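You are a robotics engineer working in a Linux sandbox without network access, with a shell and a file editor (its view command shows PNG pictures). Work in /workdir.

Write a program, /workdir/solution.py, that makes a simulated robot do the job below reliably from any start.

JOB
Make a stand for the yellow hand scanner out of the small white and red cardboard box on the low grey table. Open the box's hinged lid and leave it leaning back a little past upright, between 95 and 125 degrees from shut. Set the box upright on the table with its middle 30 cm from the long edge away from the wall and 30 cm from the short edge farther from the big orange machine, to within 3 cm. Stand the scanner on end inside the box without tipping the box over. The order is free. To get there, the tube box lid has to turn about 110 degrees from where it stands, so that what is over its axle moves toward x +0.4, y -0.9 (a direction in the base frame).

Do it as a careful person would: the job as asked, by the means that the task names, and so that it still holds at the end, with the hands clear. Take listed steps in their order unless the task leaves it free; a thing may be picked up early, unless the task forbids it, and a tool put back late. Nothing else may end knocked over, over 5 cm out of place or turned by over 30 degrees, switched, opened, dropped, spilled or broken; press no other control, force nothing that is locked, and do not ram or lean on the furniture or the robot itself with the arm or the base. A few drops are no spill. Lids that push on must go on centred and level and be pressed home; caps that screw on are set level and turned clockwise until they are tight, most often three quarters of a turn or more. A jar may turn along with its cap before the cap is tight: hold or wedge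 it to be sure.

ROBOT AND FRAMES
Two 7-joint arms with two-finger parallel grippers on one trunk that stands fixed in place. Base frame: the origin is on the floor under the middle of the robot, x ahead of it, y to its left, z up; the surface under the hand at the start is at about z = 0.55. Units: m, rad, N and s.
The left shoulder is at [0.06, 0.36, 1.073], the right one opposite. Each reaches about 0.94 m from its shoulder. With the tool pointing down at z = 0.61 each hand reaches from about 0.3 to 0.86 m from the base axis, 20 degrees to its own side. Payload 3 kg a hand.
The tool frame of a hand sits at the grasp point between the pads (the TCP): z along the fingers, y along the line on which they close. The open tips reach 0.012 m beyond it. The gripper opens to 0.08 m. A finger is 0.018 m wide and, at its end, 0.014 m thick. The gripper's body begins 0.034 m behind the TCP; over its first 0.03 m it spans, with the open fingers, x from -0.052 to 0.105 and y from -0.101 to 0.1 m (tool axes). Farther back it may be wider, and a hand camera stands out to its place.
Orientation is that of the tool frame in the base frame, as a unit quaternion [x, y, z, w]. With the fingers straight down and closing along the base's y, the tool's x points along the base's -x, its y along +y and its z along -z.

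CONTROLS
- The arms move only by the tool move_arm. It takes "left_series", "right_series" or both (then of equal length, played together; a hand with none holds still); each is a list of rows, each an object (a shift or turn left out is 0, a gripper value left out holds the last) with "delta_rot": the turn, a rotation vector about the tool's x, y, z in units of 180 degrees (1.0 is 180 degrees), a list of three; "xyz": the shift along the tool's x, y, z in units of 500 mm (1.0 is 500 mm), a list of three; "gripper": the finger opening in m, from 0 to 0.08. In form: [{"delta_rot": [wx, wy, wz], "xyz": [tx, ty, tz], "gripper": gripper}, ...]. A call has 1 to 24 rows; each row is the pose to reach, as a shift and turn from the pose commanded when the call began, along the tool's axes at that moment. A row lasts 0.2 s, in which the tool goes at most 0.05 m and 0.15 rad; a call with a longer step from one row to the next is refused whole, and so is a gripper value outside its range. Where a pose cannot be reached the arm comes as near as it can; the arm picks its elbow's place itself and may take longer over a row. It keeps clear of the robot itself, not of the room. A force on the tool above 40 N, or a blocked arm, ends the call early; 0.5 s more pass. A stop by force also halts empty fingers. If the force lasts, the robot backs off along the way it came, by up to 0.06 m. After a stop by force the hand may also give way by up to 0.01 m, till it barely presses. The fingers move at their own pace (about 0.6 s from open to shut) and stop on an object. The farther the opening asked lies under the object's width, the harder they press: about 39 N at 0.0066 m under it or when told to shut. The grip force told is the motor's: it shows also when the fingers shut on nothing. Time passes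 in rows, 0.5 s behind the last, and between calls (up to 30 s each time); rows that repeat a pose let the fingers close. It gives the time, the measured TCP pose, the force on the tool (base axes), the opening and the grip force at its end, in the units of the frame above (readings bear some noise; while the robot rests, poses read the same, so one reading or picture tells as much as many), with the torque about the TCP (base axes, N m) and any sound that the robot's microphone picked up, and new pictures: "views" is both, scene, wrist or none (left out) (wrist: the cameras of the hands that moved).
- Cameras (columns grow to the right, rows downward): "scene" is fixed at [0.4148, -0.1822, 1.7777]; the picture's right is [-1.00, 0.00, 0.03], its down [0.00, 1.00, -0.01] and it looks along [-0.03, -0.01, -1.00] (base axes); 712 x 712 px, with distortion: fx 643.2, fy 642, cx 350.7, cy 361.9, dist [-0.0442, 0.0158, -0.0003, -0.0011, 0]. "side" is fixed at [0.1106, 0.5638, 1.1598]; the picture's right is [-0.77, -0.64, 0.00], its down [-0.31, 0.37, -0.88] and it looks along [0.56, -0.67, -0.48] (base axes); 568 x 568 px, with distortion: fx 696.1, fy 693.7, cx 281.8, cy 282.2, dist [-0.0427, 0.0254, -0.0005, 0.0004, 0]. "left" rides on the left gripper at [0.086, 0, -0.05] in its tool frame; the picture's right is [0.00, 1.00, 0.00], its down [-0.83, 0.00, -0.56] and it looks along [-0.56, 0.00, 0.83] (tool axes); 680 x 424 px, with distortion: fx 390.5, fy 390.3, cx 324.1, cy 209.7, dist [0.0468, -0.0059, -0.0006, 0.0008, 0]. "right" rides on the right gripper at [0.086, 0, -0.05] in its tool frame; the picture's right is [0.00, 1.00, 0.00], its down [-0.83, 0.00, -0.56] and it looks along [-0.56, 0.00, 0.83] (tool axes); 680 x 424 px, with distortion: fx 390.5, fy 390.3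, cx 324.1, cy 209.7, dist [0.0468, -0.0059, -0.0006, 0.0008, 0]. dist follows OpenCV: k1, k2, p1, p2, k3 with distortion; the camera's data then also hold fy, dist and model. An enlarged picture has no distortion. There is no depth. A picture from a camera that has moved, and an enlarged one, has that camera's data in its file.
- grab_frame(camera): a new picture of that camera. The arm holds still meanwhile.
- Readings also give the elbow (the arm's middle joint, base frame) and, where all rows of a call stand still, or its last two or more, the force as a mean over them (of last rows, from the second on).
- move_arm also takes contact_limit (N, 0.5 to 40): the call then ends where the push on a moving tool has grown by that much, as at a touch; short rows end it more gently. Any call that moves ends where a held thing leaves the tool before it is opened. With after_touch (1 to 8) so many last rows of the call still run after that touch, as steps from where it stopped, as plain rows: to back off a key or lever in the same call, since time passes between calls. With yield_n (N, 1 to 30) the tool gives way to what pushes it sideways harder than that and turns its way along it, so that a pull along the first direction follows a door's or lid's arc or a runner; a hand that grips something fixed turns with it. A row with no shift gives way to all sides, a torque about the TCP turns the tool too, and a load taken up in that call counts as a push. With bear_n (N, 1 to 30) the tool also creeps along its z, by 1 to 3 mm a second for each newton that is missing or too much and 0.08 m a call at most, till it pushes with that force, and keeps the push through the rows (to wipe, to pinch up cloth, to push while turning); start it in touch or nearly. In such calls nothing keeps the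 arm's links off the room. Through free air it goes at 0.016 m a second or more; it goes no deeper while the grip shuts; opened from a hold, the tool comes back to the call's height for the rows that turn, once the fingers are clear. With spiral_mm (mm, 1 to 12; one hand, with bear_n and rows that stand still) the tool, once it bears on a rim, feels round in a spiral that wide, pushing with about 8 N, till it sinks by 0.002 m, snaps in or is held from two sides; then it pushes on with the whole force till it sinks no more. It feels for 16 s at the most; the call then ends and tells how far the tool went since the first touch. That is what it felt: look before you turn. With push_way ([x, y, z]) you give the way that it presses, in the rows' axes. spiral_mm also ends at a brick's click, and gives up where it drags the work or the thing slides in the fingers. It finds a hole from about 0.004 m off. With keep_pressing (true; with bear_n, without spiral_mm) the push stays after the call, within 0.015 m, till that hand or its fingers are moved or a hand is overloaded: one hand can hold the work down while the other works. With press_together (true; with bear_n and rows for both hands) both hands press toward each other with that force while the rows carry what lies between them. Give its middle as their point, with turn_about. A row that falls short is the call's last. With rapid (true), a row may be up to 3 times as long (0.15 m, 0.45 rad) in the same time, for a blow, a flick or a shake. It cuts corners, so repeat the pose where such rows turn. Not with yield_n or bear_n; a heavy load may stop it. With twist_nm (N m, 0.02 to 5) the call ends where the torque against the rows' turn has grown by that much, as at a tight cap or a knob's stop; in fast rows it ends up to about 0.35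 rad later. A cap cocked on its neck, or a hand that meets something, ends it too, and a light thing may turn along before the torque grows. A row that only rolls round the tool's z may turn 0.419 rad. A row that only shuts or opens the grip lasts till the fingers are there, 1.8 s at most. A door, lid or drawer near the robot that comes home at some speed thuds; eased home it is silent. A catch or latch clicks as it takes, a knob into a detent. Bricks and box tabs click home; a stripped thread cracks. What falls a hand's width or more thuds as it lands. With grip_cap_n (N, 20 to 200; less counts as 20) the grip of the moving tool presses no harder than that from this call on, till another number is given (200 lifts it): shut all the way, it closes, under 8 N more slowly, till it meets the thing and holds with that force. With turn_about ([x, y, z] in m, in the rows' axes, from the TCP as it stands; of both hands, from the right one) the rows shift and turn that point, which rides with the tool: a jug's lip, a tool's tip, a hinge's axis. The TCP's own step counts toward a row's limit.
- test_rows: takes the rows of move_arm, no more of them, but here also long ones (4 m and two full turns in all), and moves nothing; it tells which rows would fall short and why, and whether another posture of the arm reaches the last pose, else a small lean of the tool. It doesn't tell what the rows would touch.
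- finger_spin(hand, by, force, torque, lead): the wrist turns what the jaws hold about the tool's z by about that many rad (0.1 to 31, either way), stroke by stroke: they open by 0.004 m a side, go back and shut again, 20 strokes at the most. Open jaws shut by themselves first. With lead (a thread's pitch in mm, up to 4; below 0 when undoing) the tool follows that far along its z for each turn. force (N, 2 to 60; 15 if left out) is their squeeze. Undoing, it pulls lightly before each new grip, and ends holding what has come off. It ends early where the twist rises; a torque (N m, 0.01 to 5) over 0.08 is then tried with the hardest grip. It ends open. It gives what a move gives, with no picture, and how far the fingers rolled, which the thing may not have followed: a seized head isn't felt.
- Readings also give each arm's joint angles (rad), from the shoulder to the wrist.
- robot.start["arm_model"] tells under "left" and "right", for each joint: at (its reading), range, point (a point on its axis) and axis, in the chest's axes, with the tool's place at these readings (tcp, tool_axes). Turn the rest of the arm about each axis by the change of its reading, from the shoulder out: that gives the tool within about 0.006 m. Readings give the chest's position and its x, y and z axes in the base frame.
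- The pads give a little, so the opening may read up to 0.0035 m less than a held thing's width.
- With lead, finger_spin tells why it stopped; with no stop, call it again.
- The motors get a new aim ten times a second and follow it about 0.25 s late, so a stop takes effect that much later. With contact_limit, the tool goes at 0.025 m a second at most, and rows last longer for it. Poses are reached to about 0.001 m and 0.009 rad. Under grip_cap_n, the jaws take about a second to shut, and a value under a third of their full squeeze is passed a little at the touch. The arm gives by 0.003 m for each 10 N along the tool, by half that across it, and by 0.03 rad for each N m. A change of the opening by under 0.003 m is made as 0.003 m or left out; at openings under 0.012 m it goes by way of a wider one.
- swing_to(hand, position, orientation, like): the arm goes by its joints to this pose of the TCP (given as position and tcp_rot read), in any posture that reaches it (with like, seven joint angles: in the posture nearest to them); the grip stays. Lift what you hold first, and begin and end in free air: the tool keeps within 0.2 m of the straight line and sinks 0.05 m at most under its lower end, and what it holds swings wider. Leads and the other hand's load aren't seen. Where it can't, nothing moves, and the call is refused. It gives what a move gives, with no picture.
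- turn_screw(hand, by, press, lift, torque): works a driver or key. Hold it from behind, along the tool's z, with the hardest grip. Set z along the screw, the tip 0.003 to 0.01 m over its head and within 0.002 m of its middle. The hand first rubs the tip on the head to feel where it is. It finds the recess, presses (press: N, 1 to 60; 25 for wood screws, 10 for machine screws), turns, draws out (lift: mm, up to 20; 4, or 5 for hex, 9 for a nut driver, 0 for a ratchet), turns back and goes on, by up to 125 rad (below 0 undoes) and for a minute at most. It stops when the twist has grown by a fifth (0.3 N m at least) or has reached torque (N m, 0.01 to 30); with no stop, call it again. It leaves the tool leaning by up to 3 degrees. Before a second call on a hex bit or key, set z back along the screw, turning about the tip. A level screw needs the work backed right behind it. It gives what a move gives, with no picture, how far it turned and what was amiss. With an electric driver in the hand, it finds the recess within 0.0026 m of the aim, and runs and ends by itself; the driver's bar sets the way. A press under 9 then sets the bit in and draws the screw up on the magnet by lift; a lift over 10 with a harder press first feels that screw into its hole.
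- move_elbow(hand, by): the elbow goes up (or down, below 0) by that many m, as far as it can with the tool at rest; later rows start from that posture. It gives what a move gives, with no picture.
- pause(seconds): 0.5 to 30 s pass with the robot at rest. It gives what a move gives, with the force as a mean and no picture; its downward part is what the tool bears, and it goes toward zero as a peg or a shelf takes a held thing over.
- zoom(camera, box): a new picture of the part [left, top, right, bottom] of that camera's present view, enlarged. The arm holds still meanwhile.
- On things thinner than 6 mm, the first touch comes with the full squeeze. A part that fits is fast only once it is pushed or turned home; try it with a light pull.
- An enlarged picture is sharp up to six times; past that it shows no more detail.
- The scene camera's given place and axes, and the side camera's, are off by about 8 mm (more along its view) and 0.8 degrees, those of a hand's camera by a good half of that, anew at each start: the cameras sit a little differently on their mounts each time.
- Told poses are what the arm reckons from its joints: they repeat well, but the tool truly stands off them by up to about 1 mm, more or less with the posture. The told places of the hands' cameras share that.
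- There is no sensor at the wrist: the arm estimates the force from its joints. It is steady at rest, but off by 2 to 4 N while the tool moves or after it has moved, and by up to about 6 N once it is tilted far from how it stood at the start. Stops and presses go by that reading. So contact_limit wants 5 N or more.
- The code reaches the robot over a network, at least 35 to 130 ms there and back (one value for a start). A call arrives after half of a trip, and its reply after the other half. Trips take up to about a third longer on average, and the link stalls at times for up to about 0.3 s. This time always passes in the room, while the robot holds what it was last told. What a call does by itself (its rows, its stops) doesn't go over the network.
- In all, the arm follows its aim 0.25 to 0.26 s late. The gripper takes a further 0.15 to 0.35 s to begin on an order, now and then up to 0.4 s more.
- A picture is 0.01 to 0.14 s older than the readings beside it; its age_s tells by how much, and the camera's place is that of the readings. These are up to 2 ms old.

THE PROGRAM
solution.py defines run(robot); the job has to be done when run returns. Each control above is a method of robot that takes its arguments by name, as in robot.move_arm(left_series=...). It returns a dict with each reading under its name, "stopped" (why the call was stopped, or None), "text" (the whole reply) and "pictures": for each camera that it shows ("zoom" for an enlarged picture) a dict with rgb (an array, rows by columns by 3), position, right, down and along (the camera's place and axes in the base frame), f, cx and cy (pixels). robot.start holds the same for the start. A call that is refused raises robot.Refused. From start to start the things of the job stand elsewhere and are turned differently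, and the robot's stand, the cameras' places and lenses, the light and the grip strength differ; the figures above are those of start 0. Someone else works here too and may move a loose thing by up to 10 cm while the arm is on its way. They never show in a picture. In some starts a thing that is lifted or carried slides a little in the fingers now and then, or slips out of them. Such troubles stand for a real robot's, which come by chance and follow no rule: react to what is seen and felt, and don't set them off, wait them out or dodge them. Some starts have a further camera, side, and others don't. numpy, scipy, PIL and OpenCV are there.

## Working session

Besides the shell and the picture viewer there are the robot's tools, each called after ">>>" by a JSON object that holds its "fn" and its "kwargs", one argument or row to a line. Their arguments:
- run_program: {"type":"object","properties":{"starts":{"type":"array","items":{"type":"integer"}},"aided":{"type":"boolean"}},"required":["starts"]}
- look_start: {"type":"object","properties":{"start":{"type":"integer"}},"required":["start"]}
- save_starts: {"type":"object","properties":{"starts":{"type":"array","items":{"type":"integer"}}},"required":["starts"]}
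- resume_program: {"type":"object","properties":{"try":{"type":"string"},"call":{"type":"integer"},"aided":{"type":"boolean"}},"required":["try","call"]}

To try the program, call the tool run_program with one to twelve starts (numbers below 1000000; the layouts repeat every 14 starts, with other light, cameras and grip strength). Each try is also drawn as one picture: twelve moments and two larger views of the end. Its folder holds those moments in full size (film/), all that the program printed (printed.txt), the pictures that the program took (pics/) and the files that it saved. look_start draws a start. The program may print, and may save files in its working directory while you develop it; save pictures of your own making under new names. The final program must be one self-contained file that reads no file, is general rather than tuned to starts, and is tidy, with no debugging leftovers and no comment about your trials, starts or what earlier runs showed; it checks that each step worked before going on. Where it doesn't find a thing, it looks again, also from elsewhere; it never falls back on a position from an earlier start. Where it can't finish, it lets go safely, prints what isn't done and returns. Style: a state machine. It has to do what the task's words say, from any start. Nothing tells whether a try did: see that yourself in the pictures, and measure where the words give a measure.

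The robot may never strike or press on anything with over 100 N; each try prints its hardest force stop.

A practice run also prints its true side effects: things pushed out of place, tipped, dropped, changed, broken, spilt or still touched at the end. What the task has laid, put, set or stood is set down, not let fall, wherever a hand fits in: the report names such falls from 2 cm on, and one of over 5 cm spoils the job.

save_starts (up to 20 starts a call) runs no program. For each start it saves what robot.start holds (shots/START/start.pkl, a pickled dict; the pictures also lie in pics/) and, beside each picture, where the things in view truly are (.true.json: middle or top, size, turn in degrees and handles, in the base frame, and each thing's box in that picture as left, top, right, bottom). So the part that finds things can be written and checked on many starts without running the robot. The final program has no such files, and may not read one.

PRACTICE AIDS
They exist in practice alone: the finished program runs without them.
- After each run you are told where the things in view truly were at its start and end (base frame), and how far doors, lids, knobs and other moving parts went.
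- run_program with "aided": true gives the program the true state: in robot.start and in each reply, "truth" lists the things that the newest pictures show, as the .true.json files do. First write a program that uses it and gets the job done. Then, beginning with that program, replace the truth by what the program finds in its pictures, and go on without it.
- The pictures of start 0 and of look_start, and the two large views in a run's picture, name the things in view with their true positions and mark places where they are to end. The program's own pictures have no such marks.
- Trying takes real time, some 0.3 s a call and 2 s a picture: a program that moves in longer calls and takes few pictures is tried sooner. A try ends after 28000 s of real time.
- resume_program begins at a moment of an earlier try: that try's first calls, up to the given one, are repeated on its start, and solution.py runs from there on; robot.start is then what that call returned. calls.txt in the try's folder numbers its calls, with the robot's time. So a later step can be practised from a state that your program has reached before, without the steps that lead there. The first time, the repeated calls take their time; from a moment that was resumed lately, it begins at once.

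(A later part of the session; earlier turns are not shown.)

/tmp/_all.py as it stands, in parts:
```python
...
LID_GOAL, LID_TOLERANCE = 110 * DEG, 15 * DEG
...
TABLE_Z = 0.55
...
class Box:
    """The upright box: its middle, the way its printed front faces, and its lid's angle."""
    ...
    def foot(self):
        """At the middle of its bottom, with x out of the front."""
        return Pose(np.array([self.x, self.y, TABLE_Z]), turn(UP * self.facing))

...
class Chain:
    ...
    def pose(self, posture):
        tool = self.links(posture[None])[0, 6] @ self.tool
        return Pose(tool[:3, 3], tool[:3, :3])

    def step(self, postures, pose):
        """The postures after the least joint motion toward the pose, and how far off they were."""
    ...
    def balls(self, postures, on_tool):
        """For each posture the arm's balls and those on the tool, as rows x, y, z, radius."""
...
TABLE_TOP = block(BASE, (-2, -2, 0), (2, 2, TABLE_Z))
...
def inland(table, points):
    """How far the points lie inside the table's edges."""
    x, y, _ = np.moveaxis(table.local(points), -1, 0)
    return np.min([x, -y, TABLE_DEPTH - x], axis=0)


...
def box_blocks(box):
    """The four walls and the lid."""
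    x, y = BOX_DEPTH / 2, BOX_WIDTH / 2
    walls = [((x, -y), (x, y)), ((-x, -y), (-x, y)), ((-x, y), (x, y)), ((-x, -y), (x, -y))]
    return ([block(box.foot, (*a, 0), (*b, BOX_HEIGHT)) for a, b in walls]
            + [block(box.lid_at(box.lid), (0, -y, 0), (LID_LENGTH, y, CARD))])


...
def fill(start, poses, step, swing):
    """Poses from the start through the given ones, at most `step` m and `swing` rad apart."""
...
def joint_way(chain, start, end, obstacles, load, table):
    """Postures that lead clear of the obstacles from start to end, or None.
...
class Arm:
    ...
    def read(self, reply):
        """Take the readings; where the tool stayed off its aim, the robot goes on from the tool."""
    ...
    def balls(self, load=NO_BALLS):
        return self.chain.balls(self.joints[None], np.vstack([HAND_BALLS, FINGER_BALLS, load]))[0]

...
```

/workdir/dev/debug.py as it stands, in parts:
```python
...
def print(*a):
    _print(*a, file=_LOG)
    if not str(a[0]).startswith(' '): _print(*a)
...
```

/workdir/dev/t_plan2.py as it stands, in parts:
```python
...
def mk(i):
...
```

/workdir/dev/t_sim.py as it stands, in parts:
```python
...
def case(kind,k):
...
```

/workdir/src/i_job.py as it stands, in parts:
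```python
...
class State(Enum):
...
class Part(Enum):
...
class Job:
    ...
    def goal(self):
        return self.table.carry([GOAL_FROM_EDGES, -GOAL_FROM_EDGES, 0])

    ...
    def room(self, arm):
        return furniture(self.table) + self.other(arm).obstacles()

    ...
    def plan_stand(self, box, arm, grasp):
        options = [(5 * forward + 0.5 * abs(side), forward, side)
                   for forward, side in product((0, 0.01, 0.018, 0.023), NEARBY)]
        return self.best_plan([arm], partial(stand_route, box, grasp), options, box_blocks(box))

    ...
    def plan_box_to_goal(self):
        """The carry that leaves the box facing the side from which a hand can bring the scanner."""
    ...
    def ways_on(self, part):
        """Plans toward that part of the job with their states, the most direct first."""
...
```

```bash
cd /workdir && cat src/h_arm.py src/i_job.py
```

```text
# --------------------------------------------------------------------------
# The arms
# --------------------------------------------------------------------------

class Setback(Exception):
    """A step did not go as meant."""


class Arm:
    """One arm with its gripper and its camera."""

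    def __init__(self, robot, hand):
        self.robot, self.hand = robot, hand
        self.chain = Chain(robot.start, hand)
        self.aim = BASE
        self.read(robot.start)
        self.camera = self.pose.inverse() @ View(robot.start["pictures"][hand]).told
        self.mount = None
        self.outward = 1 if hand == "left" else -1
        self.home = Pose(np.array([0.40, 0.5 * self.outward, 1.0]),
                         tool_axes(108 * DEG * self.outward, -10 * DEG))
        self.home_joints = self.joints

    def read(self, reply):
        """Take the readings; where the tool stayed off its aim, the robot goes on from the tool."""
        self.pose = Pose(np.array(reply[f"{self.hand}_position"]),
                         Rotation.from_quat(reply[f"{self.hand}_tcp_rot"]).as_matrix())
        self.joints = np.array(reply[f"{self.hand}_joint angles"])
        self.width = reply[f"{self.hand}_grip_width"]
        shift, spin = self.pose.gap(self.aim)
        if reply.get("stopped") or shift > 0.002 or spin > 0.012:
            self.aim = self.pose
        return not reply.get("stopped") and shift < 0.006 and spin < 0.06

    def play(self, poses, grip=None, **options):
        rows = []
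        for pose in poses:
            step = self.aim.inverse() @ pose
            rows.append({"xyz": (step.p / 0.5).tolist(),
                         "delta_rot": (turn_vector(step.R) / np.pi).tolist()})
            if grip is not None:
                rows[-1]["gripper"] = grip
        reply = self.robot.move_arm(**{f"{self.hand}_series": rows}, **options)
        self.aim = poses[-1]
        return self.read(reply)

    def follow(self, poses, step=0.03, **options):
        """Move the tool through the poses, `step` m a row; False if it stopped or fell short."""
        poses = fill(self.aim, poses, step, min(0.12, 6 * step))
        return all(self.play(poses[k:k + 24], **options) for k in range(0, len(poses), 24))

    def grip(self, opening, **options):
        self.play([self.aim], opening, **options)

    def swing(self, pose, posture):
        reply = self.robot.swing_to(hand=self.hand, position=pose.p.tolist(), like=posture.tolist(),
                                    orientation=Rotation.from_matrix(pose.R).as_quat().tolist())
        self.aim = pose
        return self.read(reply)

    def look(self):
        picture = self.robot.grab_frame(camera=self.hand)["pictures"][self.hand]
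        return View(picture, np.zeros(6) if self.mount is None else self.mount)

    def balls(self, load=NO_BALLS):
        return self.chain.balls(self.joints[None], np.vstack([HAND_BALLS, FINGER_BALLS, load]))[0]

    def has_scanner(self):
        return 0.022 < self.width < 0.045

    def obstacles(self):
        """Itself at home, as the other arm must see it."""
        return [(Pose(ball[:3], np.eye(3)), np.zeros(3), ball[3] + 0.02)
                for ball in self.chain.balls(self.home_joints[None], HAND_BALLS)[0]]


@dataclass
class Plan:
    """One way to do a deed: which arm, from which posture, and with which of the options."""

    cost: float = np.inf
    arm: Arm = None
    posture: np.ndarray = None
    route: Route = None
    option: tuple = ()

    def __bool__(self):
        return bool(self.cost < np.inf)

    def __lt__(self, other):
        return self.cost < other.cost


def require(condition, trouble):
    if not condition:
        raise Setback(trouble)


# --------------------------------------------------------------------------
# The job
# --------------------------------------------------------------------------

class State(Enum):
    SURVEY = auto()
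    INSPECT = auto()
    CHOOSE = auto()
    DRAG_BOX = auto()
    OPEN_LID = auto()
    MOVE_BOX = auto()
    PICK_SCANNER = auto()
    STAND_SCANNER = auto()
    LAY_SCANNER_ASIDE = auto()
    CLEAR_HANDS = auto()
    RECOVER = auto()
    GIVE_UP = auto()
    END = auto()


class Part(Enum):
    LID = "open the lid to between 95 and 125 degrees"
    BOX = "set the box at its place"
    SCANNER = "stand the scanner in the box"


MOST_SETBACKS = 15
MOST_STEPS = 150
FAIR_MATCH, CLEAR_MATCH = 0.65, 0.85
NEARBY = np.array([0, 15, -15, 30, -30]) * DEG
LID_ANGLES = np.array([0, 15, 30, 45, 60, 75, 90, 100, 110, 120, 135, 150]) * DEG
NEARLY_SHUT = 25 * DEG
AHEAD = Pose(np.array([0.3, 0.2, TABLE_Z]), np.eye(3))  # The table's corner is sought round here.


class Job:
    """What is known of the room, and one method for each state; each returns the next state."""

    def __init__(self, robot):
        self.robot = robot
        self.troubles = (Setback, robot.Refused, ValueError)  # The last is for a fit that fails.
        self.arms = [Arm(robot, "left"), Arm(robot, "right")]
        self.arm = None             # The working arm; the other one waits at home.
        self.table = self.box = self.scanner = None
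        self.edges_measured = False
        self.watched = None         # The idle hand's picture of the box, and what hid parts of it.
        self.plan = None
        self.after_pick = None
        self.grasp = None           # The tool in the scanner's axes while it is held.
        self.away = np.zeros(3)     # The shift that frees the hand from its present work.

    def work(self):
        state, steps, setbacks = State.SURVEY, 0, 0
        while state is not State.END:
            steps += 1
            if steps > MOST_STEPS or setbacks > MOST_SETBACKS:
                state = State.GIVE_UP
            try:
                state = getattr(self, state.name.lower())()
            except self.troubles as trouble:
                print(f"Setback in {state.name}: {trouble}")
                state, setbacks = State.RECOVER, setbacks + 1

    # ---- What is known

    @property
    def goal(self):
        return self.table.carry([GOAL_FROM_EDGES, -GOAL_FROM_EDGES, 0])

    def other(self, arm):
        return self.arms[arm is self.arms[0]]

    def room(self, arm):
        return furniture(self.table) + self.other(arm).obstacles()

    def undone(self):
        """The parts of the job that the last look did not show as done."""
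        if self.box is None or self.scanner is None:
            return list(Part)
        stands = holds(self.box, self.scanner) and abs(self.scanner.R[2, 0]) > np.cos(12 * DEG)
        lid_margin, box_margin = (3 * DEG, 0.007) if stands else (6 * DEG, 0.015)
        done = {Part.LID: abs(self.box.lid - LID_GOAL) < LID_TOLERANCE - lid_margin,
                Part.BOX: np.linalg.norm(self.box.foot.p - self.goal) < GOAL_TOLERANCE - box_margin,
                Part.SCANNER: stands}
        return [part for part in Part if not done[part]]

    # ---- Getting about

    def travel(self, pose, posture, things=(TRAVEL_FLOOR,), load=NO_BALLS):
        """Take the working arm by its joints to that pose and posture."""
        arm = self.arm
        obstacles = [*self.room(arm), *things]
        way = joint_way(arm.chain, arm.joints, posture, obstacles, load, self.table)
        require(way, "there is no clear way for the arm")
        for via in way[:-1]:
            require(arm.swing(arm.chain.pose(via), via), "the arm was stopped on its way")
        require(arm.swing(pose, posture), "the arm was stopped on its way")

    def begin(self, plan, **how):
        self.travel(plan.route.approach[0], plan.posture, **how)

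    def withdraw(self):
        """Bring the hand from its work up to where it can travel."""
        away, self.away = self.away, np.zeros(3)
        self.arm.follow(retreat(self.arm.aim, away), 0.02)

    def let_go(self):
        """Open the fingers if they pinch the box or nothing, and take the hand up."""
        if self.arm.width < 0.025:
            self.arm.grip(0.05)
        self.withdraw()

    def send_home(self):
        if self.arm and self.arm.pose.gap(self.arm.home)[0] > 0.01:
            self.travel(self.arm.home, self.arm.home_joints)

    def take_over(self, arm):
        if arm is not self.arm:
            self.send_home()
            self.arm = arm

    def set_down(self, pose, away):
        """Lower the scanner toward that pose of the tool till it is felt to bear, then let go."""
        arm = self.arm
        require(arm.has_scanner(), "the scanner is not in the hand")
        bears = not arm.follow([pose.shifted(-UP * 0.02)], 0.003, contact_limit=6)
        require(bears, "the scanner met nothing to rest on")
        self.scanner, self.grasp, self.away = arm.pose @ self.grasp.inverse(), None, away
        arm.grip(0.07)
        self.withdraw()

    # ---- Looking

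    def view_from(self, target, distance, sides, lean, aside=0.0):
        """A picture of the target from the first of the sides that suits the arm, or None."""
        def route_of(side):
            return Route([looking(self.arm.camera, target, distance, side, lean, aside)])

        plan = self.best_plan([self.arm], route_of, [(0.05 * k, s) for k, s in enumerate(sides)])
        if not plan:
            return None
        self.begin(plan)
        return self.arm.look()

    def wide_views(self):
        """Pictures from all cameras as they stand, then from a hand over each part of the table."""
        for camera in ("scene", "left", "right", "side"):
            if camera in self.robot.start["pictures"]:
                yield View(self.robot.grab_frame(camera=camera)["pictures"][camera])
        if self.table is not None:
            for arm, x in product(self.arms, (-0.15, 0.15)):
                self.take_over(arm)
                view = self.view_from(self.goal + [x, 0.12 * arm.outward, 0], 0.45,
                                      np.pi + 3 * NEARBY, 20 * DEG)
                if view:
                    yield view

    def spot_box(self, view):
        """Seek the box in this picture, near where it was; how well its lid matches."""
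        box = fit_box(view, self.box, self.box.lid == 0)
        if print_match(view, box) < CLEAR_MATCH:
            found, _ = find_box(view, box.foot.p, 0.14, ALL_ROUND, LID_ANGLES)
            box = max(box, found or box, key=partial(print_match, view))
        if box.lid < 4 * DEG:
            box = fit_box(view, replace(box, lid=0), True)
        match = print_match(view, box)
        if match > FAIR_MATCH:
            self.box = box
        return match

    def view_box(self, swings=(40, -40), lean=0, aside=0.0):
        """A picture that shows the lid: from these angles off its front, or else from elsewhere."""
        spots = [(0.26, swings, lean, aside), (0.3, np.negative(swings), 10, 0),
                 (0.36, swings, 30, 0), *((0.36, [swing], -10, 0) for swing in (0, 90, -90, 180))]
        best_match, best_view, best_box = FAIR_MATCH, None, None
        for distance, swings, lean, aside in spots:
            middle = self.box.lid_at(self.box.lid).carry([LID_LENGTH / 2, 0, 0])
            front, usual = (self.box.facing, -10) if self.box.lid > 50 * DEG else (np.pi, 10)
            sides = [front + swing * DEG + near for near in NEARBY for swing in swings]
            view = self.view_from(middle, distance, sides, (usual + lean) * DEG, aside)
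            match = self.spot_box(view) if view else 0.0
            if match > best_match:
                best_match, best_view, best_box = match, view, self.box
            if match > CLEAR_MATCH:
                break
        self.box = best_box
        require(best_view, "the box is not where it was")
        return best_view

    def calibrate(self):
        """Learn how the working hand's camera sits on its mount."""
        views = [self.view_box([swing], lean, aside)
                 for swing, lean, aside in ((45, -5, 0.05), (0, 20, 0.0), (-45, 0, -0.05))]
        mount, box = fit_mount(views, self.box)
        worst = min(print_match(view, box) for view in views)
        require(worst > FAIR_MATCH, "the box has been moved")
        self.arm.mount, self.box = mount, box

    def measure_edges(self):
        """Find the two edges that the goal is measured from, from over the table's corner."""
        yaws = np.arange(-3, 3.1, 0.5) * DEG
        for inward in (0.13, 0.08, 0.18):
            view = self.view_from(self.table.carry([inward, -inward, 0]), 0.5,
                                  np.array([180, 135, 225, 90, 270]) * DEG, 25 * DEG)
            if view:
                table, seen = find_table(view, self.table, 0.04, yaws, 0.002)
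                if seen > 0.1:
                    self.table, self.edges_measured = table, True
                    return
        raise Setback("the table's edges do not show")

    def view_scanner(self):
        """Find the scanner near where it was; it takes two views unless it lies button up."""
        inside = holds(self.box, self.scanner)
        front, lean = (self.box.facing, 0.0) if inside else (np.pi, 20 * DEG)
        swings = (50, -50, 0, 100, -100, 25) if inside else (0, 70, -70, 140, -140, 35)
        place, sights = self.scanner.carry(HANDLE_MIDDLE), []
        for distance, swing in zip(np.repeat([0.3, 0.42], 3), swings):
            view = self.view_from(place, distance, front + swing * DEG + NEARBY, lean)
            scanner, match, sight = find_scanner(view, place, 0.3) if view else (None, 0.0, None)
            if match < 0.4:
                continue
            sights.append(sight)
            whole = view.shows(view.pixels(scanner.carry(HANDLE))).all()
            if match < 0.93 or scanner.R[2, 2] < 0.9 or not whole:
                if len(sights) < 2:
                    place = scanner.carry(HANDLE_MIDDLE)
                    continue
                scanner, match = locate_scanner(sights[-2:])
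            if match > 0.75:
                self.scanner = scanner
                return
        self.scanner = None
        raise Setback("the scanner is not where it was")

    def check_box_stayed(self, load=NO_BALLS):
        """The idle hand's camera tells whether the box has been moved since it was inspected."""
        earlier, balls = self.watched
        alike = likeness(earlier, self.other(self.arm).look(), self.box.corners,
                         np.vstack([balls, self.arm.balls(load)]))
        require(alike is None or alike > 0.65, "the box has been moved")

    def check_lid_below(self):
        """The working hand's camera, just over the shut box, tells the same."""
        view = self.arm.look()
        seen = fit_box(view, self.box, True)
        require(print_match(view, seen) > 0.45 and seen.foot.gap(self.box.foot)[0] < 0.006,
                "the box has been moved")

    def check_scanner_below(self):
        """Just over the lying scanner, it tells whether that has been moved."""
        sights = scanner_sights(self.arm.look(), self.scanner.carry(HANDLE_MIDDLE), 0.06)
        require(sights, "the scanner has been moved")
< truncated lines 352-371 >
...y followed by the arguments of `route_of`."""
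        best = Plan()
        for (penalty, *option), arm in product(sorted(options, key=lambda o: o[0]), arms):
            penalty += 0.3 * (arm is not self.arm)
            if penalty < best.cost:
                route = route_of(*option)
                cost, posture = rate_route(arm.chain, arm.joints, route, [*self.room(arm), *things])
                best = min(best, Plan(cost + penalty, arm, posture, route, option))
        return best

    def places_round_box(self):
        places = [self.box.foot.p + reach * heading(way)
                  for reach, way in product((0.08, 0.15), ALL_ROUND[::4])]
        return [place for place in places if inland(self.table, place) > 0.11]

    def plan_lid(self, box, tilts=(40, 30, 22)):
        """The swing of the lid, if the box has room to give way to it."""
        pushed = box.foot.nudged([-0.025, 0, 0, 0, 0, 0])
        cramped = (inland(self.table, pushed.p) < 0.05
                   or gaps([pushed], BOX_BALLS, furniture(self.table))[0] < 0)
        if cramped and box.lid < NEARLY_SHUT:
            return Plan()
        lean = DEG if box.lid < LID_GOAL else -DEG
        options = [(0.015 * (40 - tilt) + 0.1 * in_front, lean * tilt, in_front)
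                   for tilt, in_front in product(tilts, (False, True))]
        return self.best_plan(self.arms, partial(lid_route, box), options,
                              scanner_blocks(self.scanner))

    def plan_drag(self):
        """A slide of the shut box to where its lid is easy to open."""
        best = Plan()
        for place in sorted(self.places_round_box(), key=lambda p: np.linalg.norm(p - self.goal)):
            then = self.plan_lid(Box(*place[:2], self.box.facing, 0.0)).cost
            options = [(then + 0.01 * abs(lean), place, side, lean * DEG)
                       for side, lean in product(ALL_ROUND[::3], (0, 20, -20))]
            if then < best.cost:
                best = min(best, self.best_plan(self.arms, partial(drag_route, self.box), options,
                                                scanner_blocks(self.scanner)))
            if best.cost < 1.2:
                break
        return best

    def plan_carry(self, place, facing):
        spin = wrap(facing - self.box.facing)
        options = [(0.1 * abs(way) + 25 * lift, place, way, pinch, lift) for way, pinch, lift
                   in product({spin, spin - 2 * np.pi * np.sign(spin)}, PINCHES, (0.01, 0.055))]
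        return self.best_plan(self.arms, partial(box_route, self.box), options,
                              scanner_blocks(self.scanner))

    def plan_stand(self, box, arm, grasp):
        options = [(5 * forward + 0.5 * abs(side), forward, side)
                   for forward, side in product((0, 0.01, 0.018, 0.023), NEARBY)]
        return self.best_plan([arm], partial(stand_route, box, grasp), options, box_blocks(box))

    def plan_lay(self, box, arm, grasp, upright=False):
        """A free spot for the scanner, well away from the box and from the box's goal."""
        spots = [self.table.carry([x, -y, 0])
                 for x, y in product((0.1, 0.2, 0.3, 0.4), (0.08, 0.15, 0.25, 0.35))]
        about = 0.0 if camera_over_handle(grasp) else np.pi
        options = [(0.003 * abs(way - 190) + 3 * max(0.3 - np.linalg.norm(spot - box.foot.p), 0),
                    spot, way * DEG + about, np.pi / 2 if upright else about)
                   for spot, way in product(spots, (190, 140, 240, 90, 280))
                   if min(np.linalg.norm(spot - p) for p in (self.goal, box.foot.p)) > 0.21]
        return self.best_plan([arm], partial(lay_route, grasp), options, box_blocks(box))

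    def plan_pick(self, arms, box, grasps, then):
        """The best way to pick the scanner up, with the plan `then(box, arm, grasp)` after it."""
        best = Plan()
        rolls = [roll for roll in np.arange(4) * np.pi / 2
                 if (self.scanner @ scanner_grasp(roll, 0, 0, 0)).R[2, 2] < 0.5]
        for (side, tilt, along), arm, roll in product(grasps, arms, rolls):
            grasp = scanner_grasp(roll, side * DEG, tilt * DEG, along)
            penalty = 0.01 * abs(tilt - 35) + 0.003 * side + 50 * (along - 0.025)
            pick = self.best_plan([arm], partial(pick_route, self.scanner, box),
                                  [(penalty, grasp)], box_blocks(box))
            if pick < best:
                best = min(best, replace(pick, cost=pick.cost + then(box, arm, grasp).cost))
        return best

    def plan_pick_to_stand(self, arms, box):
        return self.plan_pick(arms, box, STANDING_GRASPS, self.plan_stand)

    def plan_pick_to_lay(self, box):
        return self.plan_pick(self.arms, box, MOVING_GRASPS, self.plan_lay)

    def plan_box_to_goal(self):
        """The carry that leaves the box facing the side from which a hand can bring the scanner."""
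        best = Plan()
        for helper, angle in product(self.arms, (120, 140, 100)):
            facing = azimuth(self.goal - helper.chain.points[0]) + angle * DEG * helper.outward
            then = self.plan_pick_to_stand([helper], Box(*self.goal[:2], facing, LID_GOAL)).cost
            if then < best.cost:
                carry = self.plan_carry(self.goal, facing)
                best = min(best, replace(carry, cost=carry.cost + then))
        return best

    def plan_box_aside(self):
        """A carry that makes enough room round the scanner to pick it up."""
        places = sorted(self.places_round_box(), key=lambda p: -np.linalg.norm(p - self.scanner.p))
        for place in places[:6]:
            if self.plan_pick_to_lay(replace(self.box, x=place[0], y=place[1])):
                if carry := self.plan_carry(place, self.box.facing):
                    return carry
        return Plan()

    def ways_on(self, part):
        """Plans toward that part of the job with their states, the most direct first."""
        if part is Part.LID:
            yield State.OPEN_LID, self.plan_lid(self.box)
            if self.box.lid < NEARLY_SHUT:
                yield State.DRAG_BOX, self.plan_drag()
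            yield State.OPEN_LID, self.plan_lid(self.box, (16, 10))
        elif part is Part.BOX:
            yield State.MOVE_BOX, self.plan_box_to_goal()
        else:
            yield State.STAND_SCANNER, self.plan_pick_to_stand(self.arms, self.box)
        yield State.LAY_SCANNER_ASIDE, self.plan_pick_to_lay(self.box)
        if part is not Part.LID:
            yield State.MOVE_BOX, self.plan_box_aside()

    # ---- States

    def survey(self):
        """With the arms out of the way, find the table, the box and the scanner roughly."""
        if self.table is None:
            for arm in self.arms:
                require(arm.follow([arm.home], 0.045, grip=0.08), "the arm was stopped on its way")
                arm.home_joints = arm.joints
        self.send_home()
        for view in self.wide_views():
            if self.table is None:
                table, seen = find_table(view, AHEAD, 0.2, np.arange(-12, 13, 1.5) * DEG, 0.004)
                if seen < 0.07:
                    continue
                self.table = table
            for lids in ([0], LID_ANGLES[4::2]):
                if self.box is None:
                    box, match = find_box(view, self.goal, 0.36, ALL_ROUND, lids)
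                    self.box = box if match > 0.7 else None
            if self.scanner is None:
                scanner, match, _ = find_scanner(view, self.goal + 0.02 * UP, 0.5)
                self.scanner = scanner if match > 0.82 else None
            if self.box and self.scanner:
                return State.INSPECT if self.arm else State.CHOOSE
        raise Setback("the table, the box or the scanner does not show")

    def inspect(self):
        """Look closely at the scanner and the box with the working hand's camera."""
        if self.box is None or self.scanner is None:
            return State.SURVEY
        if self.arm.mount is None:
            self.calibrate()
        if not self.edges_measured:
            self.measure_edges()
        self.view_scanner()
        self.view_box()
        self.watched = self.other(self.arm).look(), self.arm.balls()
        return State.CHOOSE

    def choose(self):
        """Plan the next deed; an arm that takes over looks for itself first."""
        undone = self.undone()
        if not undone:
            return State.CLEAR_HANDS
        state, self.plan = next(((s, p) for s, p in self.ways_on(undone[0]) if p), (None, None))
        require(self.plan, f"neither arm can {undone[0].value}")
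        if self.plan.arm is not self.arm:
            self.take_over(self.plan.arm)
            return State.INSPECT
        if state in (State.STAND_SCANNER, State.LAY_SCANNER_ASIDE):
            self.after_pick = state
            return State.PICK_SCANNER
        return state

    def drag_box(self):
        arm, route = self.arm, self.plan.route
        _, hover, press = route.approach
        self.begin(self.plan)
        require(arm.follow([hover], 0.015, grip=0.08), "the hand was stopped over the box")
        self.check_box_stayed()
        touched = not arm.follow([press.shifted(-UP * 0.006)], 0.002, contact_limit=5)
        require(touched, "the fingers did not meet the lid")
        pressed = arm.aim.shifted(-UP * 0.003)  # The arm gives, which makes a light, even push.
        arrived = arm.follow([pressed, pressed, pressed.shifted(route.work[0].p - press.p)], 0.01)
        self.box = Box(*arm.pose.p[:2], self.box.facing, 0.0)
        require(arrived, "the box did not come all the way")
        self.withdraw()
        return State.INSPECT

    def open_lid(self):
        arm, route = self.arm, self.plan.route
        _, hover, beside = route.approach
        self.begin(self.plan)
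        require(arm.follow([hover], 0.02, grip=0.05), "the hand was stopped over the box")
        if self.box.lid == 0:
            self.check_lid_below()
        self.check_box_stayed()
        require(arm.follow([beside], 0.01, contact_limit=8), "the fingers met the box too soon")
        self.check_box_stayed()
        self.away = route.away
        require(arm.follow(route.work, 0.006), "the fingers were stopped at the lid")
        self.box = replace(self.box, lid=LID_GOAL)
        self.withdraw()
        return State.INSPECT

    def move_box(self):
        arm, route = self.arm, self.plan.route
        self.begin(self.plan)
        arm.grip(0.04)
        for pose in route.approach[1:]:
            self.check_box_stayed()
            require(arm.follow([pose], 0.01, contact_limit=8), "the hand met the box too soon")
        arm.grip(0.0, grip_cap_n=25)
        in_hand = arm.pose.inverse() @ self.box.foot
        arrived = arm.follow(route.work[:-1], 0.012)
        arm.follow([arm.aim.shifted(UP * (route.work[-1].p - arm.aim.p))], 0.005, contact_limit=6)
        foot = arm.pose @ in_hand
        self.box = Box(*foot.p[:2], azimuth(foot.R[:, 0]), self.box.lid)
        arm.grip(0.03)
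        require(arrived, "the box did not come all the way")
        self.withdraw()
        return State.INSPECT

    def pick_scanner(self):
        arm, route, (grasp,) = self.arm, self.plan.route, self.plan.option
        _, hover, pick = route.approach
        self.begin(self.plan)
        require(arm.follow([hover], 0.02, grip=0.075), "the hand was stopped over the scanner")
        if holds(self.box, self.scanner):
            self.check_box_stayed()
        else:
            self.check_scanner_below()
        self.away = hover.p - pick.p
        require(arm.follow([pick], 0.01, contact_limit=8), "the fingers met the scanner too soon")
        arm.grip(0.0, grip_cap_n=200)
        require(arm.has_scanner(), "the fingers missed the scanner")
        self.grasp, self.away = grasp, np.zeros(3)
        require(arm.follow(route.work, 0.01), "the scanner did not come up")
        if self.check_grasp() > 0.012:
            self.set_down(pick, hover.p - pick.p)
            raise Setback("the scanner slid in the fingers")
        return self.after_pick

    def stand_scanner(self):
        """If the scanner slips on the way, this state begins anew with the changed grasp."""
        arm = self.arm
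        plan = self.plan_stand(self.box, arm, self.grasp)
        require(plan, "there is no way into the box")
        route = plan.route
        over, down = route.work
        self.begin(plan, things=[TABLE_TOP, *box_blocks(self.box)], load=route.load)
        for pose in (*route.approach, over):
            require(arm.follow([pose], 0.015), "the hand was stopped over the box")
            self.check_box_stayed(route.load)
            if self.check_grasp():
                return State.STAND_SCANNER
        require(arm.follow([down.shifted(UP * 0.03)], 0.01, contact_limit=8),
                "the scanner met the box's rim")
        self.set_down(down, route.away)
        return State.INSPECT

    def lay_scanner_aside(self):
        arm = self.arm
        self.check_grasp()
        plan = (self.plan_lay(self.box, arm, self.grasp)
                or self.plan_lay(self.box, arm, self.grasp, upright=True))
        require(plan, "there is no free spot for the scanner")
        route = plan.route
        down, = route.work
        require(arm.follow([raised(arm.aim, route.load)], 0.02), "the scanner did not come up")
        self.begin(plan, load=route.load)
        if self.check_grasp():
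            return State.LAY_SCANNER_ASIDE
        require(arm.follow([down.shifted(UP * 0.03)], 0.01, contact_limit=8),
                "the scanner met something over the table")
        self.set_down(down, route.away)
        return State.INSPECT

    def clear_hands(self):
        self.send_home()
        self.check_box_stayed()
        print("Done: the scanner stands in the open box, and the box is at its place.")
        return State.END

    def recover(self):
        """After a setback: lay the scanner down if it is still held, else get the hand clear."""
        arm = self.arm
        if arm is None:
            return State.SURVEY
        if self.grasp is not None:
            arm.grip(0.0)
            if arm.has_scanner():
                return State.LAY_SCANNER_ASIDE
            lost = arm.pose @ self.grasp.inverse()
            self.scanner, self.grasp = resting(lost.R, lost.p), None
        self.let_go()
        return State.INSPECT

    def give_up(self):
        """Put down what the hand holds, take the hand away and tell what is not done."""
        arm = self.arm
        with suppress(*self.troubles):
            if self.grasp is not None and arm.has_scanner():
                self.set_down(arm.aim.shifted(UP * (TABLE_Z + 0.03 - arm.aim.p)), np.zeros(3))
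            if arm:
                self.let_go()
                self.send_home()
        for part in self.undone():
            print(f"Not done: {part.value}.")
        return State.END


def run(robot):
    Job(robot).work()
```

```bash
cd /workdir && sed -n '345,375p' <(cat src/h_arm.py src/i_job.py); echo ------; cat dev/debug.py; echo ------; cat dev/t_sim.py; echo -----; cat dev/common.py; echo ----; cat dev/fault.py; cat dev/ev.sh dev/ed.py
```

```text
        require(print_match(view, seen) > 0.45 and seen.foot.gap(self.box.foot)[0] < 0.006,
                "the box has been moved")

    def check_scanner_below(self):
        """Just over the lying scanner, it tells whether that has been moved."""
        sights = scanner_sights(self.arm.look(), self.scanner.carry(HANDLE_MIDDLE), 0.06)
        require(sights, "the scanner has been moved")
        seen, match = best_scanner(sights[:1], [self.scanner], table_moves)
        require(match > 0.6 and self.scanner.gap(seen)[0] < 0.01, "the scanner has been moved")

    def check_grasp(self):
        """See that the scanner is still held; how far it has slipped since the last check."""
        arm = self.arm
        require(arm.has_scanner(), "the scanner is not in the hand")
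        if camera_over_handle(self.grasp):
            grasp, match = find_grasp(arm.look(), arm.pose, self.grasp)
            ends = [HEAD_MIDDLE, -HEAD_MIDDLE]
            slip = np.linalg.norm(grasp.local(ends) - self.grasp.local(ends), axis=1).max()
            if match > 0.75 and slip > 0.008:
                self.grasp = grasp
                return slip
        return 0.0

    # ---- Planning

    def best_plan(self, arms, route_of, options, things=()):
        """The cheapest plan; an option is a penalty followed by the arguments of `route_of`."""
        best = Plan()
        for (penalty, *option), arm in product(sorted(options, key=lambda o: o[0]), arms):
            penalty += 0.3 * (arm is not self.arm)
            if penalty < best.cost:
------


# ======== development only ========
import time as _time, pickle as _pickle
np.set_printoptions(precision=4, suppress=True, linewidth=200)
_T = {}
_LOG = open('trace.txt', 'w', buffering=1); _print = print
def print(*a):
    _print(*a, file=_LOG)
    if not str(a[0]).startswith(' '): _print(*a)
_VIEWS = []
def _fmt(v):
    if isinstance(v, Box): return f"Box({v.x:.4f},{v.y:.4f},f={wrap(v.facing)/DEG:.1f},lid={v.lid/DEG:.1f})"
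    if isinstance(v, Pose): return f"Pose({v.p},x={np.round(v.R[:,0],3)},z={np.round(v.R[:,2],2)})"
    if isinstance(v, Plan): return f"Plan({v.cost:.2f},{v.arm and v.arm.hand},q={v.posture if v.posture is None else np.round(v.posture,2)},{[_fmt(o) for o in v.option]})"
    if isinstance(v, View): return "view"
    if isinstance(v, float): return f"{v:.3f}"
    return str(v)
def _truth():
    out = ''
    b, l, s = _T.get('tube box'), _T.get('tube box lid'), _T.get('hand scanner')
    if b: out += f" TRUE box {b['centre']} f={wrap((b['yaw']-90)*DEG)/DEG:.0f} tilt {b['tilt']} lid {l and l.get('now')}"
    if s: out += f" sc {s['centre']} yaw {s['yaw']} tilt {s['tilt']}"
    return out
class _Robot:
    def __init__(self, robot): self._r = robot; self.start = robot.start; self.Refused = robot.Refused; self.n = 0
    def __getattr__(self, name):
        f = getattr(self._r, name)
        def call(**kw):
            self.n += 1
            r = f(**kw)
            if r.get('truth'):
                for t in r['truth']: _T[t['name']] = t
            if r.get('stopped'): print('     call', self.n, name, 'STOPPED', r['stopped'])
            if name == 'swing_to':
                d = np.array(r[kw['hand'] + '_joint angles']) - kw['like']
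                if np.abs(d).max() > 0.3: print('     call', self.n, 'swing off like', np.round(d, 2))
            if name == 'grab_frame':
                _VIEWS.append((self.n, kw['camera'], r['pictures'][kw['camera']], dict(_T), [(a.hand, a.pose.p, a.pose.R, a.mount) for a in _JOB[0].arms]))
            self.t = r.get('time') or self.__dict__.get('t')
            for line in r.get('text', '').split('\n'):
                if 'sound' in line.lower() or 'thud' in line.lower(): print('     call', self.n, line[:200])
            return r
        return call
_JOB = []
def _trace(name, show):
    f = getattr(Job, name)
    def g(self, *a, **k):
        t = _time.time()
        if not _JOB: _JOB.append(self)
        try: r = f(self, *a, **k)
        except Setback as e:
            print(f"  [{self.robot.n}] {name} raised {e}"); raise
        print(f"  [{self.robot.n} t={self.robot.__dict__.get('t')}] {name} -> {_fmt(r)} {show(self, *a)} ({_time.time()-t:.1f}s)")
        return r
    setattr(Job, name, g)
_box = lambda j, *a: _fmt(j.box) + _truth()
_sc = lambda j, *a: _fmt(j.scanner) + _truth()
_SKIP = ()
def _g(j):
    return 'none' if j.grasp is None else f"grasp p={j.grasp.p} tilt={np.arcsin(j.grasp.R[0,2])/DEG:.1f} w={j.arm.width} " + _truth()
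_SHOW = dict(spot_box=lambda j, v: f'm={print_match(v, j.box):.2f} ' + _box(j), view_scanner=_sc, calibrate=lambda j: f"{j.arm.hand} {j.arm.mount} " + _box(j),
             measure_edges=lambda j: f"goal {j.goal} yaw {azimuth(j.table.R[:,0])/DEG:.1f}", check_grasp=_g,
             choose=lambda j: _fmt(j.plan), set_down=lambda j, *a: _fmt(j.scanner),
             survey=lambda j: _fmt(j.table) + _fmt(j.box) + _fmt(j.scanner))
for _s in State:
    if hasattr(Job, _s.name.lower()): _SHOW.setdefault(_s.name.lower(), lambda j: '')
for _n, _s in _SHOW.items(): _trace(_n, _s)
def _spy(name, show):
    f = globals()[name]
    def g(*a, **k):
        r = f(*a, **k); print('      ', name, show(r, *a)); return r
    globals()[name] = g
_spy('likeness', lambda r, *a: _fmt(r if r is None else float(r)))
_spy('best_scanner', lambda r, s, g, m: f"{len(s)} views, {len(g)} guesses: {r[1]:.3f} {_fmt(r[0])}")
_spy('fit_mount', lambda r, v, b: [round(float(print_match(x, r[1])), 2) for x in v])
def _fg(r, v, tool, g):
    e = tool @ r[0].inverse(); n = tool @ g.inverse(); t = _T.get('hand scanner')
    return f"held {r[1]:.2f} dp {np.round(1000*n.local(e.p),1)} tilt {np.arctan2(g.R[0,2],g.R[0,0])/DEG:.1f}>{np.arctan2(r[0].R[0,2],r[0].R[0,0])/DEG:.1f} true dp {t and np.round(1000*n.local(t['centre']),1)} true tilt {t and t['tilt']}"
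_spy('find_grasp', _fg)
_spy('find_table', lambda r, *a: f"seen {r[1]:.2f}")
_spy('find_box', lambda r, *a: f"{_fmt(r[0])} {r[1]:.2f}")
_run = run
def run(robot):
    try: _run(_Robot(robot))
    finally: _pickle.dump(_VIEWS, open('views.pkl', 'wb'))
------
import sys, time, pickle; sys.path.insert(0,'dev')
import numpy as np
exec(open('dev/t_plan2.py').read().split("if __name__")[0])
def simulate(j,limit=9):
    seq=[]
    for _ in range(limit):
        un=j.undone()
        state,plan=next(((s,p) for s,p in j.ways_on(un[0]) if p),(None,None))
        if not plan: return seq+['STUCK:'+un[0].name]
        j.arm=plan.arm; tag=state.name.split('_')[0]+'-'+plan.arm.hand[0]+'%.1f'%plan.cost
        if state is State.DRAG_BOX: j.box=Box(*plan.option[0][:2],j.box.facing,0.)
        elif state is State.OPEN_LID:
            p=j.box.foot.carry([-0.017,0,0]); j.box=Box(*p[:2],j.box.facing,LID_GOAL); tag+='t%d'%round(plan.option[0]/DEG)
        elif state is State.MOVE_BOX: j.box=Box(*plan.option[0][:2],j.box.facing+plan.option[1],j.box.lid)
        elif state is State.STAND_SCANNER: return seq+[tag]
        elif state is State.LAY_SCANNER_ASIDE:
            g,=plan.option; lay=j.plan_lay(j.box,plan.arm,g); j.scanner=lay.route.work[0]@g.inverse()
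            if g.R[0,0]<0: tag+='rev'
        else: tag=globals()['apply'](j,state,plan,tag)
        seq.append(tag)
    return seq+['LOOP']
def free(j,what):
    sb=carried(j.scanner,SCANNER_BALLS); sb[:,3]-=0.004
    if inland(j.table,j.scanner.p)<0.02 or inland(j.table,j.box.foot.p)<0.05: return False
    if clearance(sb,furniture(j.table)+box_blocks(j.box)).min()<0 or holds(j.box,j.scanner): return False
    return gaps([j.box.foot],BOX_BALLS[:4],furniture(j.table))[0]>0
FIN={}
def case(kind,k):
    rng=np.random.default_rng([k,len(kind)]); i=k%14
    while True:
        j=mk(i); d=rng.uniform(0.05,0.1)*heading(rng.uniform(0,7))
        if kind=='rand':
            b=j.table.carry([rng.uniform(.07,.42),-rng.uniform(.08,.5),0]); j.box=Box(*b[:2],rng.uniform(0,7),0.)
            j.scanner=resting(turn(UP*rng.uniform(0,7)),j.table.carry([rng.uniform(.05,.4),-rng.uniform(.05,.45),0]))
            if np.linalg.norm(j.scanner.p-b)<0.16 or np.linalg.norm(j.scanner.p[:2]-[0,0])>0.72 or np.linalg.norm(b[:2])>0.72: continue
        elif kind=='box': j.box=j.box.plus([d[0],d[1],rng.uniform(-.15,.15),0])
        else:
            if i not in FIN:
                j.box=replace(j.box,lid=LID_GOAL); p=j.plan_box_to_goal()
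                FIN[i]=Box(*j.goal[:2],j.box.facing+p.option[1],LID_GOAL) if p else Box(*j.goal[:2],-1.9,LID_GOAL)
            j.box=FIN[i]
            if kind=='shift': j.scanner=Pose(j.scanner.p+d,turn(UP*rng.uniform(-.15,.15))@j.scanner.R)
            else:
                t=min(rng.uniform(0,1.3),1); p=j.scanner.p*(1-t)+t*j.box.foot.carry([0.08,0,0])+rng.normal(size=3)*0.08
                j.scanner=resting(turn(UP*rng.uniform(0,7))@turn([rng.integers(4)*np.pi/2,0,0]),p)
        if free(j,kind): return j
if __name__=='__main__':
    kind=sys.argv[1]
    for k in eval(sys.argv[2]):
        j=case(kind,k); s,b=j.scanner,j.box; t=time.time(); seq=simulate(j)
        print(k,'sc',j.table.local(s.p)[:2].round(2),'%.0f'%(azimuth(s.R[:,0])/DEG),'z%.0f'%s.R[2,2],'box',j.table.local(b.foot.p)[:2].round(2),'%.0f'%(wrap(b.facing)/DEG),'tx%.2f'%j.table.p[0],*seq,'%.0fs'%(time.time()-t),flush=True)
-----
import pickle,json,glob,time,sys
import numpy as np
from PIL import Image
np.set_printoptions(precision=4,suppress=True,linewidth=200)
def load_src(ns,parts='abcdefghij'):
    code=''.join(open(f).read() for f in sorted(glob.glob('/workdir/src/*.py')) if f.split('/')[-1][0] in parts)
    open('/tmp/_all.py','w').write(code)
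    exec(compile(code,'/tmp/_all.py','exec'),ns)
def truth_of(i):
    th={}
    for k in (i%14,i%14+14,i%14+28,i%14+42,i):
        for f in sorted(glob.glob(f'/workdir/shots/{k}/pics/*.true.json')):
            for t in json.load(open(f))['things']: th[t['name']]=t
    return th
def start_of(i): return pickle.load(open(f'/workdir/shots/{i}/start.pkl','rb'))
def pic_of(path):
    p={k:np.array(v) if isinstance(v,list) else v for k,v in json.load(open(path[:-4]+'.json')).items()}
    p['rgb']=np.array(Image.open(path).convert('RGB')); return p
----


# ======== fault injection: one drop of the scanner ========
_F = dict(done=False, n=0)
_rng = np.random.default_rng()
_F['when'] = _rng.choice(['swing', 'swing', 'front', 'over', 'over', 'over'])
_F['k'] = _rng.integers(1, 5)
def _drop(arm):
    _F['done'] = True; print('FAULT drop', _F['when'], _F['k'], arm.pose.p)
    arm.grip(0.045); arm.grip(0.0)
_sw = Arm.swing
def _swing(self, *a):
    r = _sw(self, *a)
    if _JOB[0].grasp is not None and not _F['done'] and _F['when'] == 'swing':
        _F['n'] += 1
        if _F['n'] >= _F['k']: _drop(self); return False
    return r
Arm.swing = _swing
_cg = Job.check_grasp
def _check(self):
    _F['c'] = _F.get('c', 0) + 1
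    if not _F['done'] and _F['c'] == dict(swing=2, front=2, over=3)[_F['when']]: _drop(self.arm)
    return _cg(self)
Job.check_grasp = _check
#!/bin/sh
# short account of runs
for d in "$@"; do echo "== $d"; f=$d/trace.txt; [ -f $f ] || f=$d/printed.txt
grep -E "raised|STOPPED|likeness|-> False|open_lid ->|move_box ->|choose ->|thud|swing off|pick_scanner ->|lay_scanner|Not done|drag" $f | grep -v "changed by as much" | sed -E 's/,q=\[[^]]*\]//; s/Pose\([^)]*\)//; s/ sc \[.*//; s/^ +//; s/State\.//; s/ t=[0-9.]+//' | cut -c1-150 | awk '/^likeness/{printf "L%s ",$2; next}{print}'
done
def sub(path, old, new):
    s=open(path).read(); assert s.count(old)==1,(path,old,s.count(old)); open(path,'w').write(s.replace(old,new))
def between(path, a, b, new):
    s=open(path).read(); i=s.index(a); j=s.index(b,i); open(path,'w').write(s[:i]+new+s[j:])
A,B,C,D,E,F,G,H,J=['/workdir/src/'+n+'.py' for n in 'a_head b_things c_vision d_vision2 e_vision3 f_kin g_routes h_arm i_job'.split()]
```

```bash
cd /workdir && cat dev/t_plan2.py; echo -----; cat dev/data.py; ls shots | paste -sd' '; grep -l "stopped on its way\|did not come up\|slid\|not in the hand" runs/*/printed.txt | paste -sd' '; nproc; grep -n "def resting" -A14 solution.py
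```

```text
import sys, time, numpy as np
sys.path.insert(0,'dev')
from common import *
load_src(globals())
class R:
    Refused=KeyError
    def __init__(s,i): s.start=start_of(i)
def mk(i):
    j=Job(R(i)); T=truth_of(i)
    for a in j.arms:
        q=a.joints[None]
        for p in fill(a.pose,[a.home],0.02,0.05):
            for _ in range(3): q,_m=a.chain.step(q,p)
        a.joints=a.home_joints=q[0]; a.pose=a.aim=a.home
    t=T['low table']['top'] if 'top' in T['low table'] else T['low table']['centre']
    j.table=Pose(np.array([t[0]-0.3,t[1]+0.43,0.55]),np.eye(3))
    b,s=T['tube box'],T['hand scanner']
    j.box=Box(*b['centre'][:2],(b['yaw']-90)*DEG,0.0); j.scanner=Pose(np.array(s['centre']),turn(UP*s['yaw']*DEG))
    return j
def show(p): return f"{p.cost:.2f} {p.arm and p.arm.hand} {[np.round(np.array(o,float),2).tolist() if not isinstance(o,(Pose,tuple)) else '' for o in p.option]}"
if __name__=='__main__':
    for i in range(14):
        j=mk(i); t=time.time(); p=j.plan_lid(j.box); print(i,show(p),'%.1fs'%(time.time()-t))
        if i in (4,6,8):
            if i==4: j.box=Box(.697,-.317,139*DEG,0)
            if i==6: j.box=Box(.664,-.193,-105*DEG,0)
            t=time.time(); print('   lid',show(j.plan_lid(j.box)),'drag',show(j.plan_drag()),'%.1fs'%(time.time()-t))
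-----
import sys, pickle, re, glob, os, numpy as np, cv2
def held_set():
    out=[]
    for d in sorted(glob.glob('/workdir/runs/0*')):
        f=d+'/trace.txt'
        if not os.path.exists(f): f=d+'/printed.txt'
        if not os.path.exists(d+'/views.pkl'): continue
        V={v[0]:v for v in pickle.load(open(d+'/views.pkl','rb'))}
        for line in open(f):
            m=re.match(r'\s+\[(\d+) t=[^\]]*\] check_grasp -> .*?tilt=([-\d.]+)',line)
            if m and int(m[1]) in V: out.append((os.path.basename(d),int(m[1]),float(m[2]),V[int(m[1])]))
    return out
if __name__=='__main__':
    S=held_set(); print(len(S))
    pickle.dump(S,open('/tmp/held.pkl','wb'))
    ims=[]
    for name,n,tilt,(n_,cam,pic,T,arms) in S:
        s=T.get('hand scanner')
        if not s or 60<s['tilt']<130:
            im=cv2.resize(np.ascontiguousarray(pic['rgb'][...,::-1]),None,fx=0.3,fy=0.3,interpolation=cv2.INTER_AREA)
            cv2.putText(im,f"{name[1:3]}.{name[9:]}:{n} {s and s['tilt']}",(2,12),0,0.4,(0,255,0),1); ims.append(im)
    print(len(ims))
    while len(ims)%8: ims.append(ims[0]*0)
    cv2.imwrite('/workdir/view/v.png',np.vstack([np.hstack(ims[k:k+8]) for k in range(0,len(ims),8)]))
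0 1 10 11 12 13 14 15 16 17 18 19 2 20 21 22 23 24 25 26 27 28 29 3 30 31 32 33 34 35 36 37 38 39 4 40 41 42 43 44 45 46 47 48 49 5 50 51 52 53 54 55 56 57 58 59 6 7 8 9
runs/002_start10/printed.txt runs/011_start7/printed.txt runs/013_start18/printed.txt runs/014_start26/printed.txt runs/014_start27/printed.txt runs/014_start28/printed.txt runs/014_start29/printed.txt runs/014_start30/printed.txt runs/014_start31/printed.txt runs/014_start32/printed.txt runs/014_start33/printed.txt runs/015_start34/printed.txt runs/015_start35/printed.txt runs/015_start36/printed.txt runs/015_start37/printed.txt runs/015_start38/printed.txt runs/015_start39/printed.txt runs/015_start40/printed.txt runs/015_start41/printed.txt runs/016_start45/printed.txt runs/017_start62/printed.txt runs/018_start62/printed.txt runs/019_start62/printed.txt runs/023_start75/printed.txt runs/023_start76/printed.txt runs/023_start79/printed.txt runs/023_start83/printed.txt
2
477:def resting(axes, handle_place):
478-    """The scanner with these axes on the table, its handle's middle over that place."""
479-    middle = np.array([*(handle_place - axes @ HANDLE_MIDDLE)[:2], TABLE_Z])
480-    return Pose(middle - UP * (HEAD @ axes[2]).min(), axes)
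481-
482-
483-def table_moves(scanner):
484-    """Sliding and turning on the table, as six-vectors in the scanner's axes."""
485-    moves = np.zeros((3, 6))
486-    moves[:2, :3], moves[2, 3:] = 0.001 * scanner.R[:2], 0.02 * scanner.R[2]
487-    return moves
488-
489-
490-FREE_MOVES = np.diag([0.001] * 3 + [0.02] * 3)
491-
--
506:def resting_guesses(sight):
507-    """The scanner under that patch: lying on any side either way round, or on its head."""
508-    pixels = np.argwhere(sight.mask)[:, ::-1]
509-    spots = sight.view.on_level(pixels, TABLE_Z + 0.02)
510-    along = azimuth(np.linalg.eigh(np.cov(spots[:, :2].T))[1][:, 1])
511-    high = sight.view.on_level(pixels.mean(0), TABLE_Z + 0.105)
512-    lying = [turn(UP * (along + end)) @ turn([0, -head_up * DEG, 0]) @ turn([roll * DEG, 0, 0])
513-             for roll, head_up in ((0, 0), (90, 6), (180, 0), (270, 6)) for end in (0, np.pi)]
514-    standing = [turn(UP * yaw * DEG) @ turn([0, 90 * DEG, 0]) for yaw in range(0, 360, 45)]
515-    return ([resting(axes, spots.mean(0)) for axes in lying]
516-            + [resting(axes, high) for axes in standing])
517-
518-
519-def best_scanner(sights, guesses, moves_of):
520-    """The best of the guesses once each is fitted to the sights, and its match."""
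```

```bash
cd /workdir && cp -r src dev/src_v2 && cat > dev/t_carry.py <<'EOF'
import sys, time, pickle, os; sys.path.insert(0,'dev')
import numpy as np
exec(open('dev/t_sim.py').read().split("if __name__")[0])
def track(chain,q,poses):
    q=q[None]
    for p in fill(poses[0],poses[1:],0.015,0.1):
        for _ in range(3): q,_m=chain.step(q,p)
    return q[0]
def ready(kind,k):
    """job with the box at its goal and a plan for the pick"""
    if kind=='plain':
        j=mk(k); j.box=replace(j.box,lid=LID_GOAL); p=j.plan_box_to_goal()
        j.box=Box(*j.goal[:2],j.box.facing+p.option[1],LID_GOAL) if p else Box(*j.goal[:2],-1.9,LID_GOAL)
    else: j=case(kind,k)
    state,plan=next(((s,p) for s,p in j.ways_on(Part.SCANNER) if p),(None,None))
    if state not in (State.STAND_SCANNER,State.LAY_SCANNER_ASIDE): return None
    j.arm=a=plan.arm; j.grasp,=plan.option
    a.joints=track(a.chain,plan.posture,plan.route.approach+plan.route.work); a.pose=a.aim=a.chain.pose(a.joints)
    return j,state
def profile(j,way,load):
    a=j.arm; Q=np.vstack([np.linspace(x,y,12) for x,y in zip([a.joints,*way],way)])
    b=a.chain.balls(Q,load)[:,-len(load):]
    h=(b[...,2]-b[...,3]).min(1)-TABLE_Z; mid=b[:,3,:3]; inl=inland(j.table,mid)
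    db=np.linalg.norm(mid[:,:2]-j.box.foot.p[:2],axis=1)
    hop=np.linalg.norm(np.diff(mid[::12].tolist()+[mid[-1]],axis=0),axis=1)
    return dict(n=len(way),hmean=h.mean(),hmax=h.max(),hmin=h.min(),inl=inl.min(),inl0=inl[0],margin=(inl-h).min(),dbox=db.min(),hop=hop.max(),dq=np.abs(way[-1]-a.joints).max())
def fmt(d): return ' '.join(f"{k}={v:.3f}" if isinstance(v,float) else f"{k}={v}" for k,v in d.items())
if __name__=='__main__':
    kind=sys.argv[1]
    for k in eval(sys.argv[2]):
        r=ready(kind,k)
        if not r or r[1] is not State.STAND_SCANNER: print(k,r and r[1]); continue
        j=r[0]; a=j.arm; plan=j.plan_stand(j.box,a,j.grasp)
        way=joint_way(a.chain,a.joints,plan.posture,[*j.room(a),TABLE_TOP,*box_blocks(j.box)],plan.route.load,j.table)
        print(k,a.hand,fmt(profile(j,way,plan.route.load)) if way else None,np.round(plan.posture-a.joints,1),flush=True)
EOF
python3 dev/t_carry.py plain 'range(14)'
```

```text
Traceback (most recent call last):
  File "/workdir/dev/t_carry.py", line 3, in <module>
    exec(open('dev/t_sim.py').read().split("if __name__")[0])
    ~~~~^^^^^^^^^^^^^^^^^^^^^^^^^^^^^^^^^^^^^^^^^^^^^^^^^^^^^
  File "<string>", line 3
    exec(open('dev/t_plan2.py').read().split("
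                                             ^
SyntaxError: unterminated string literal (detected at line 3)
```

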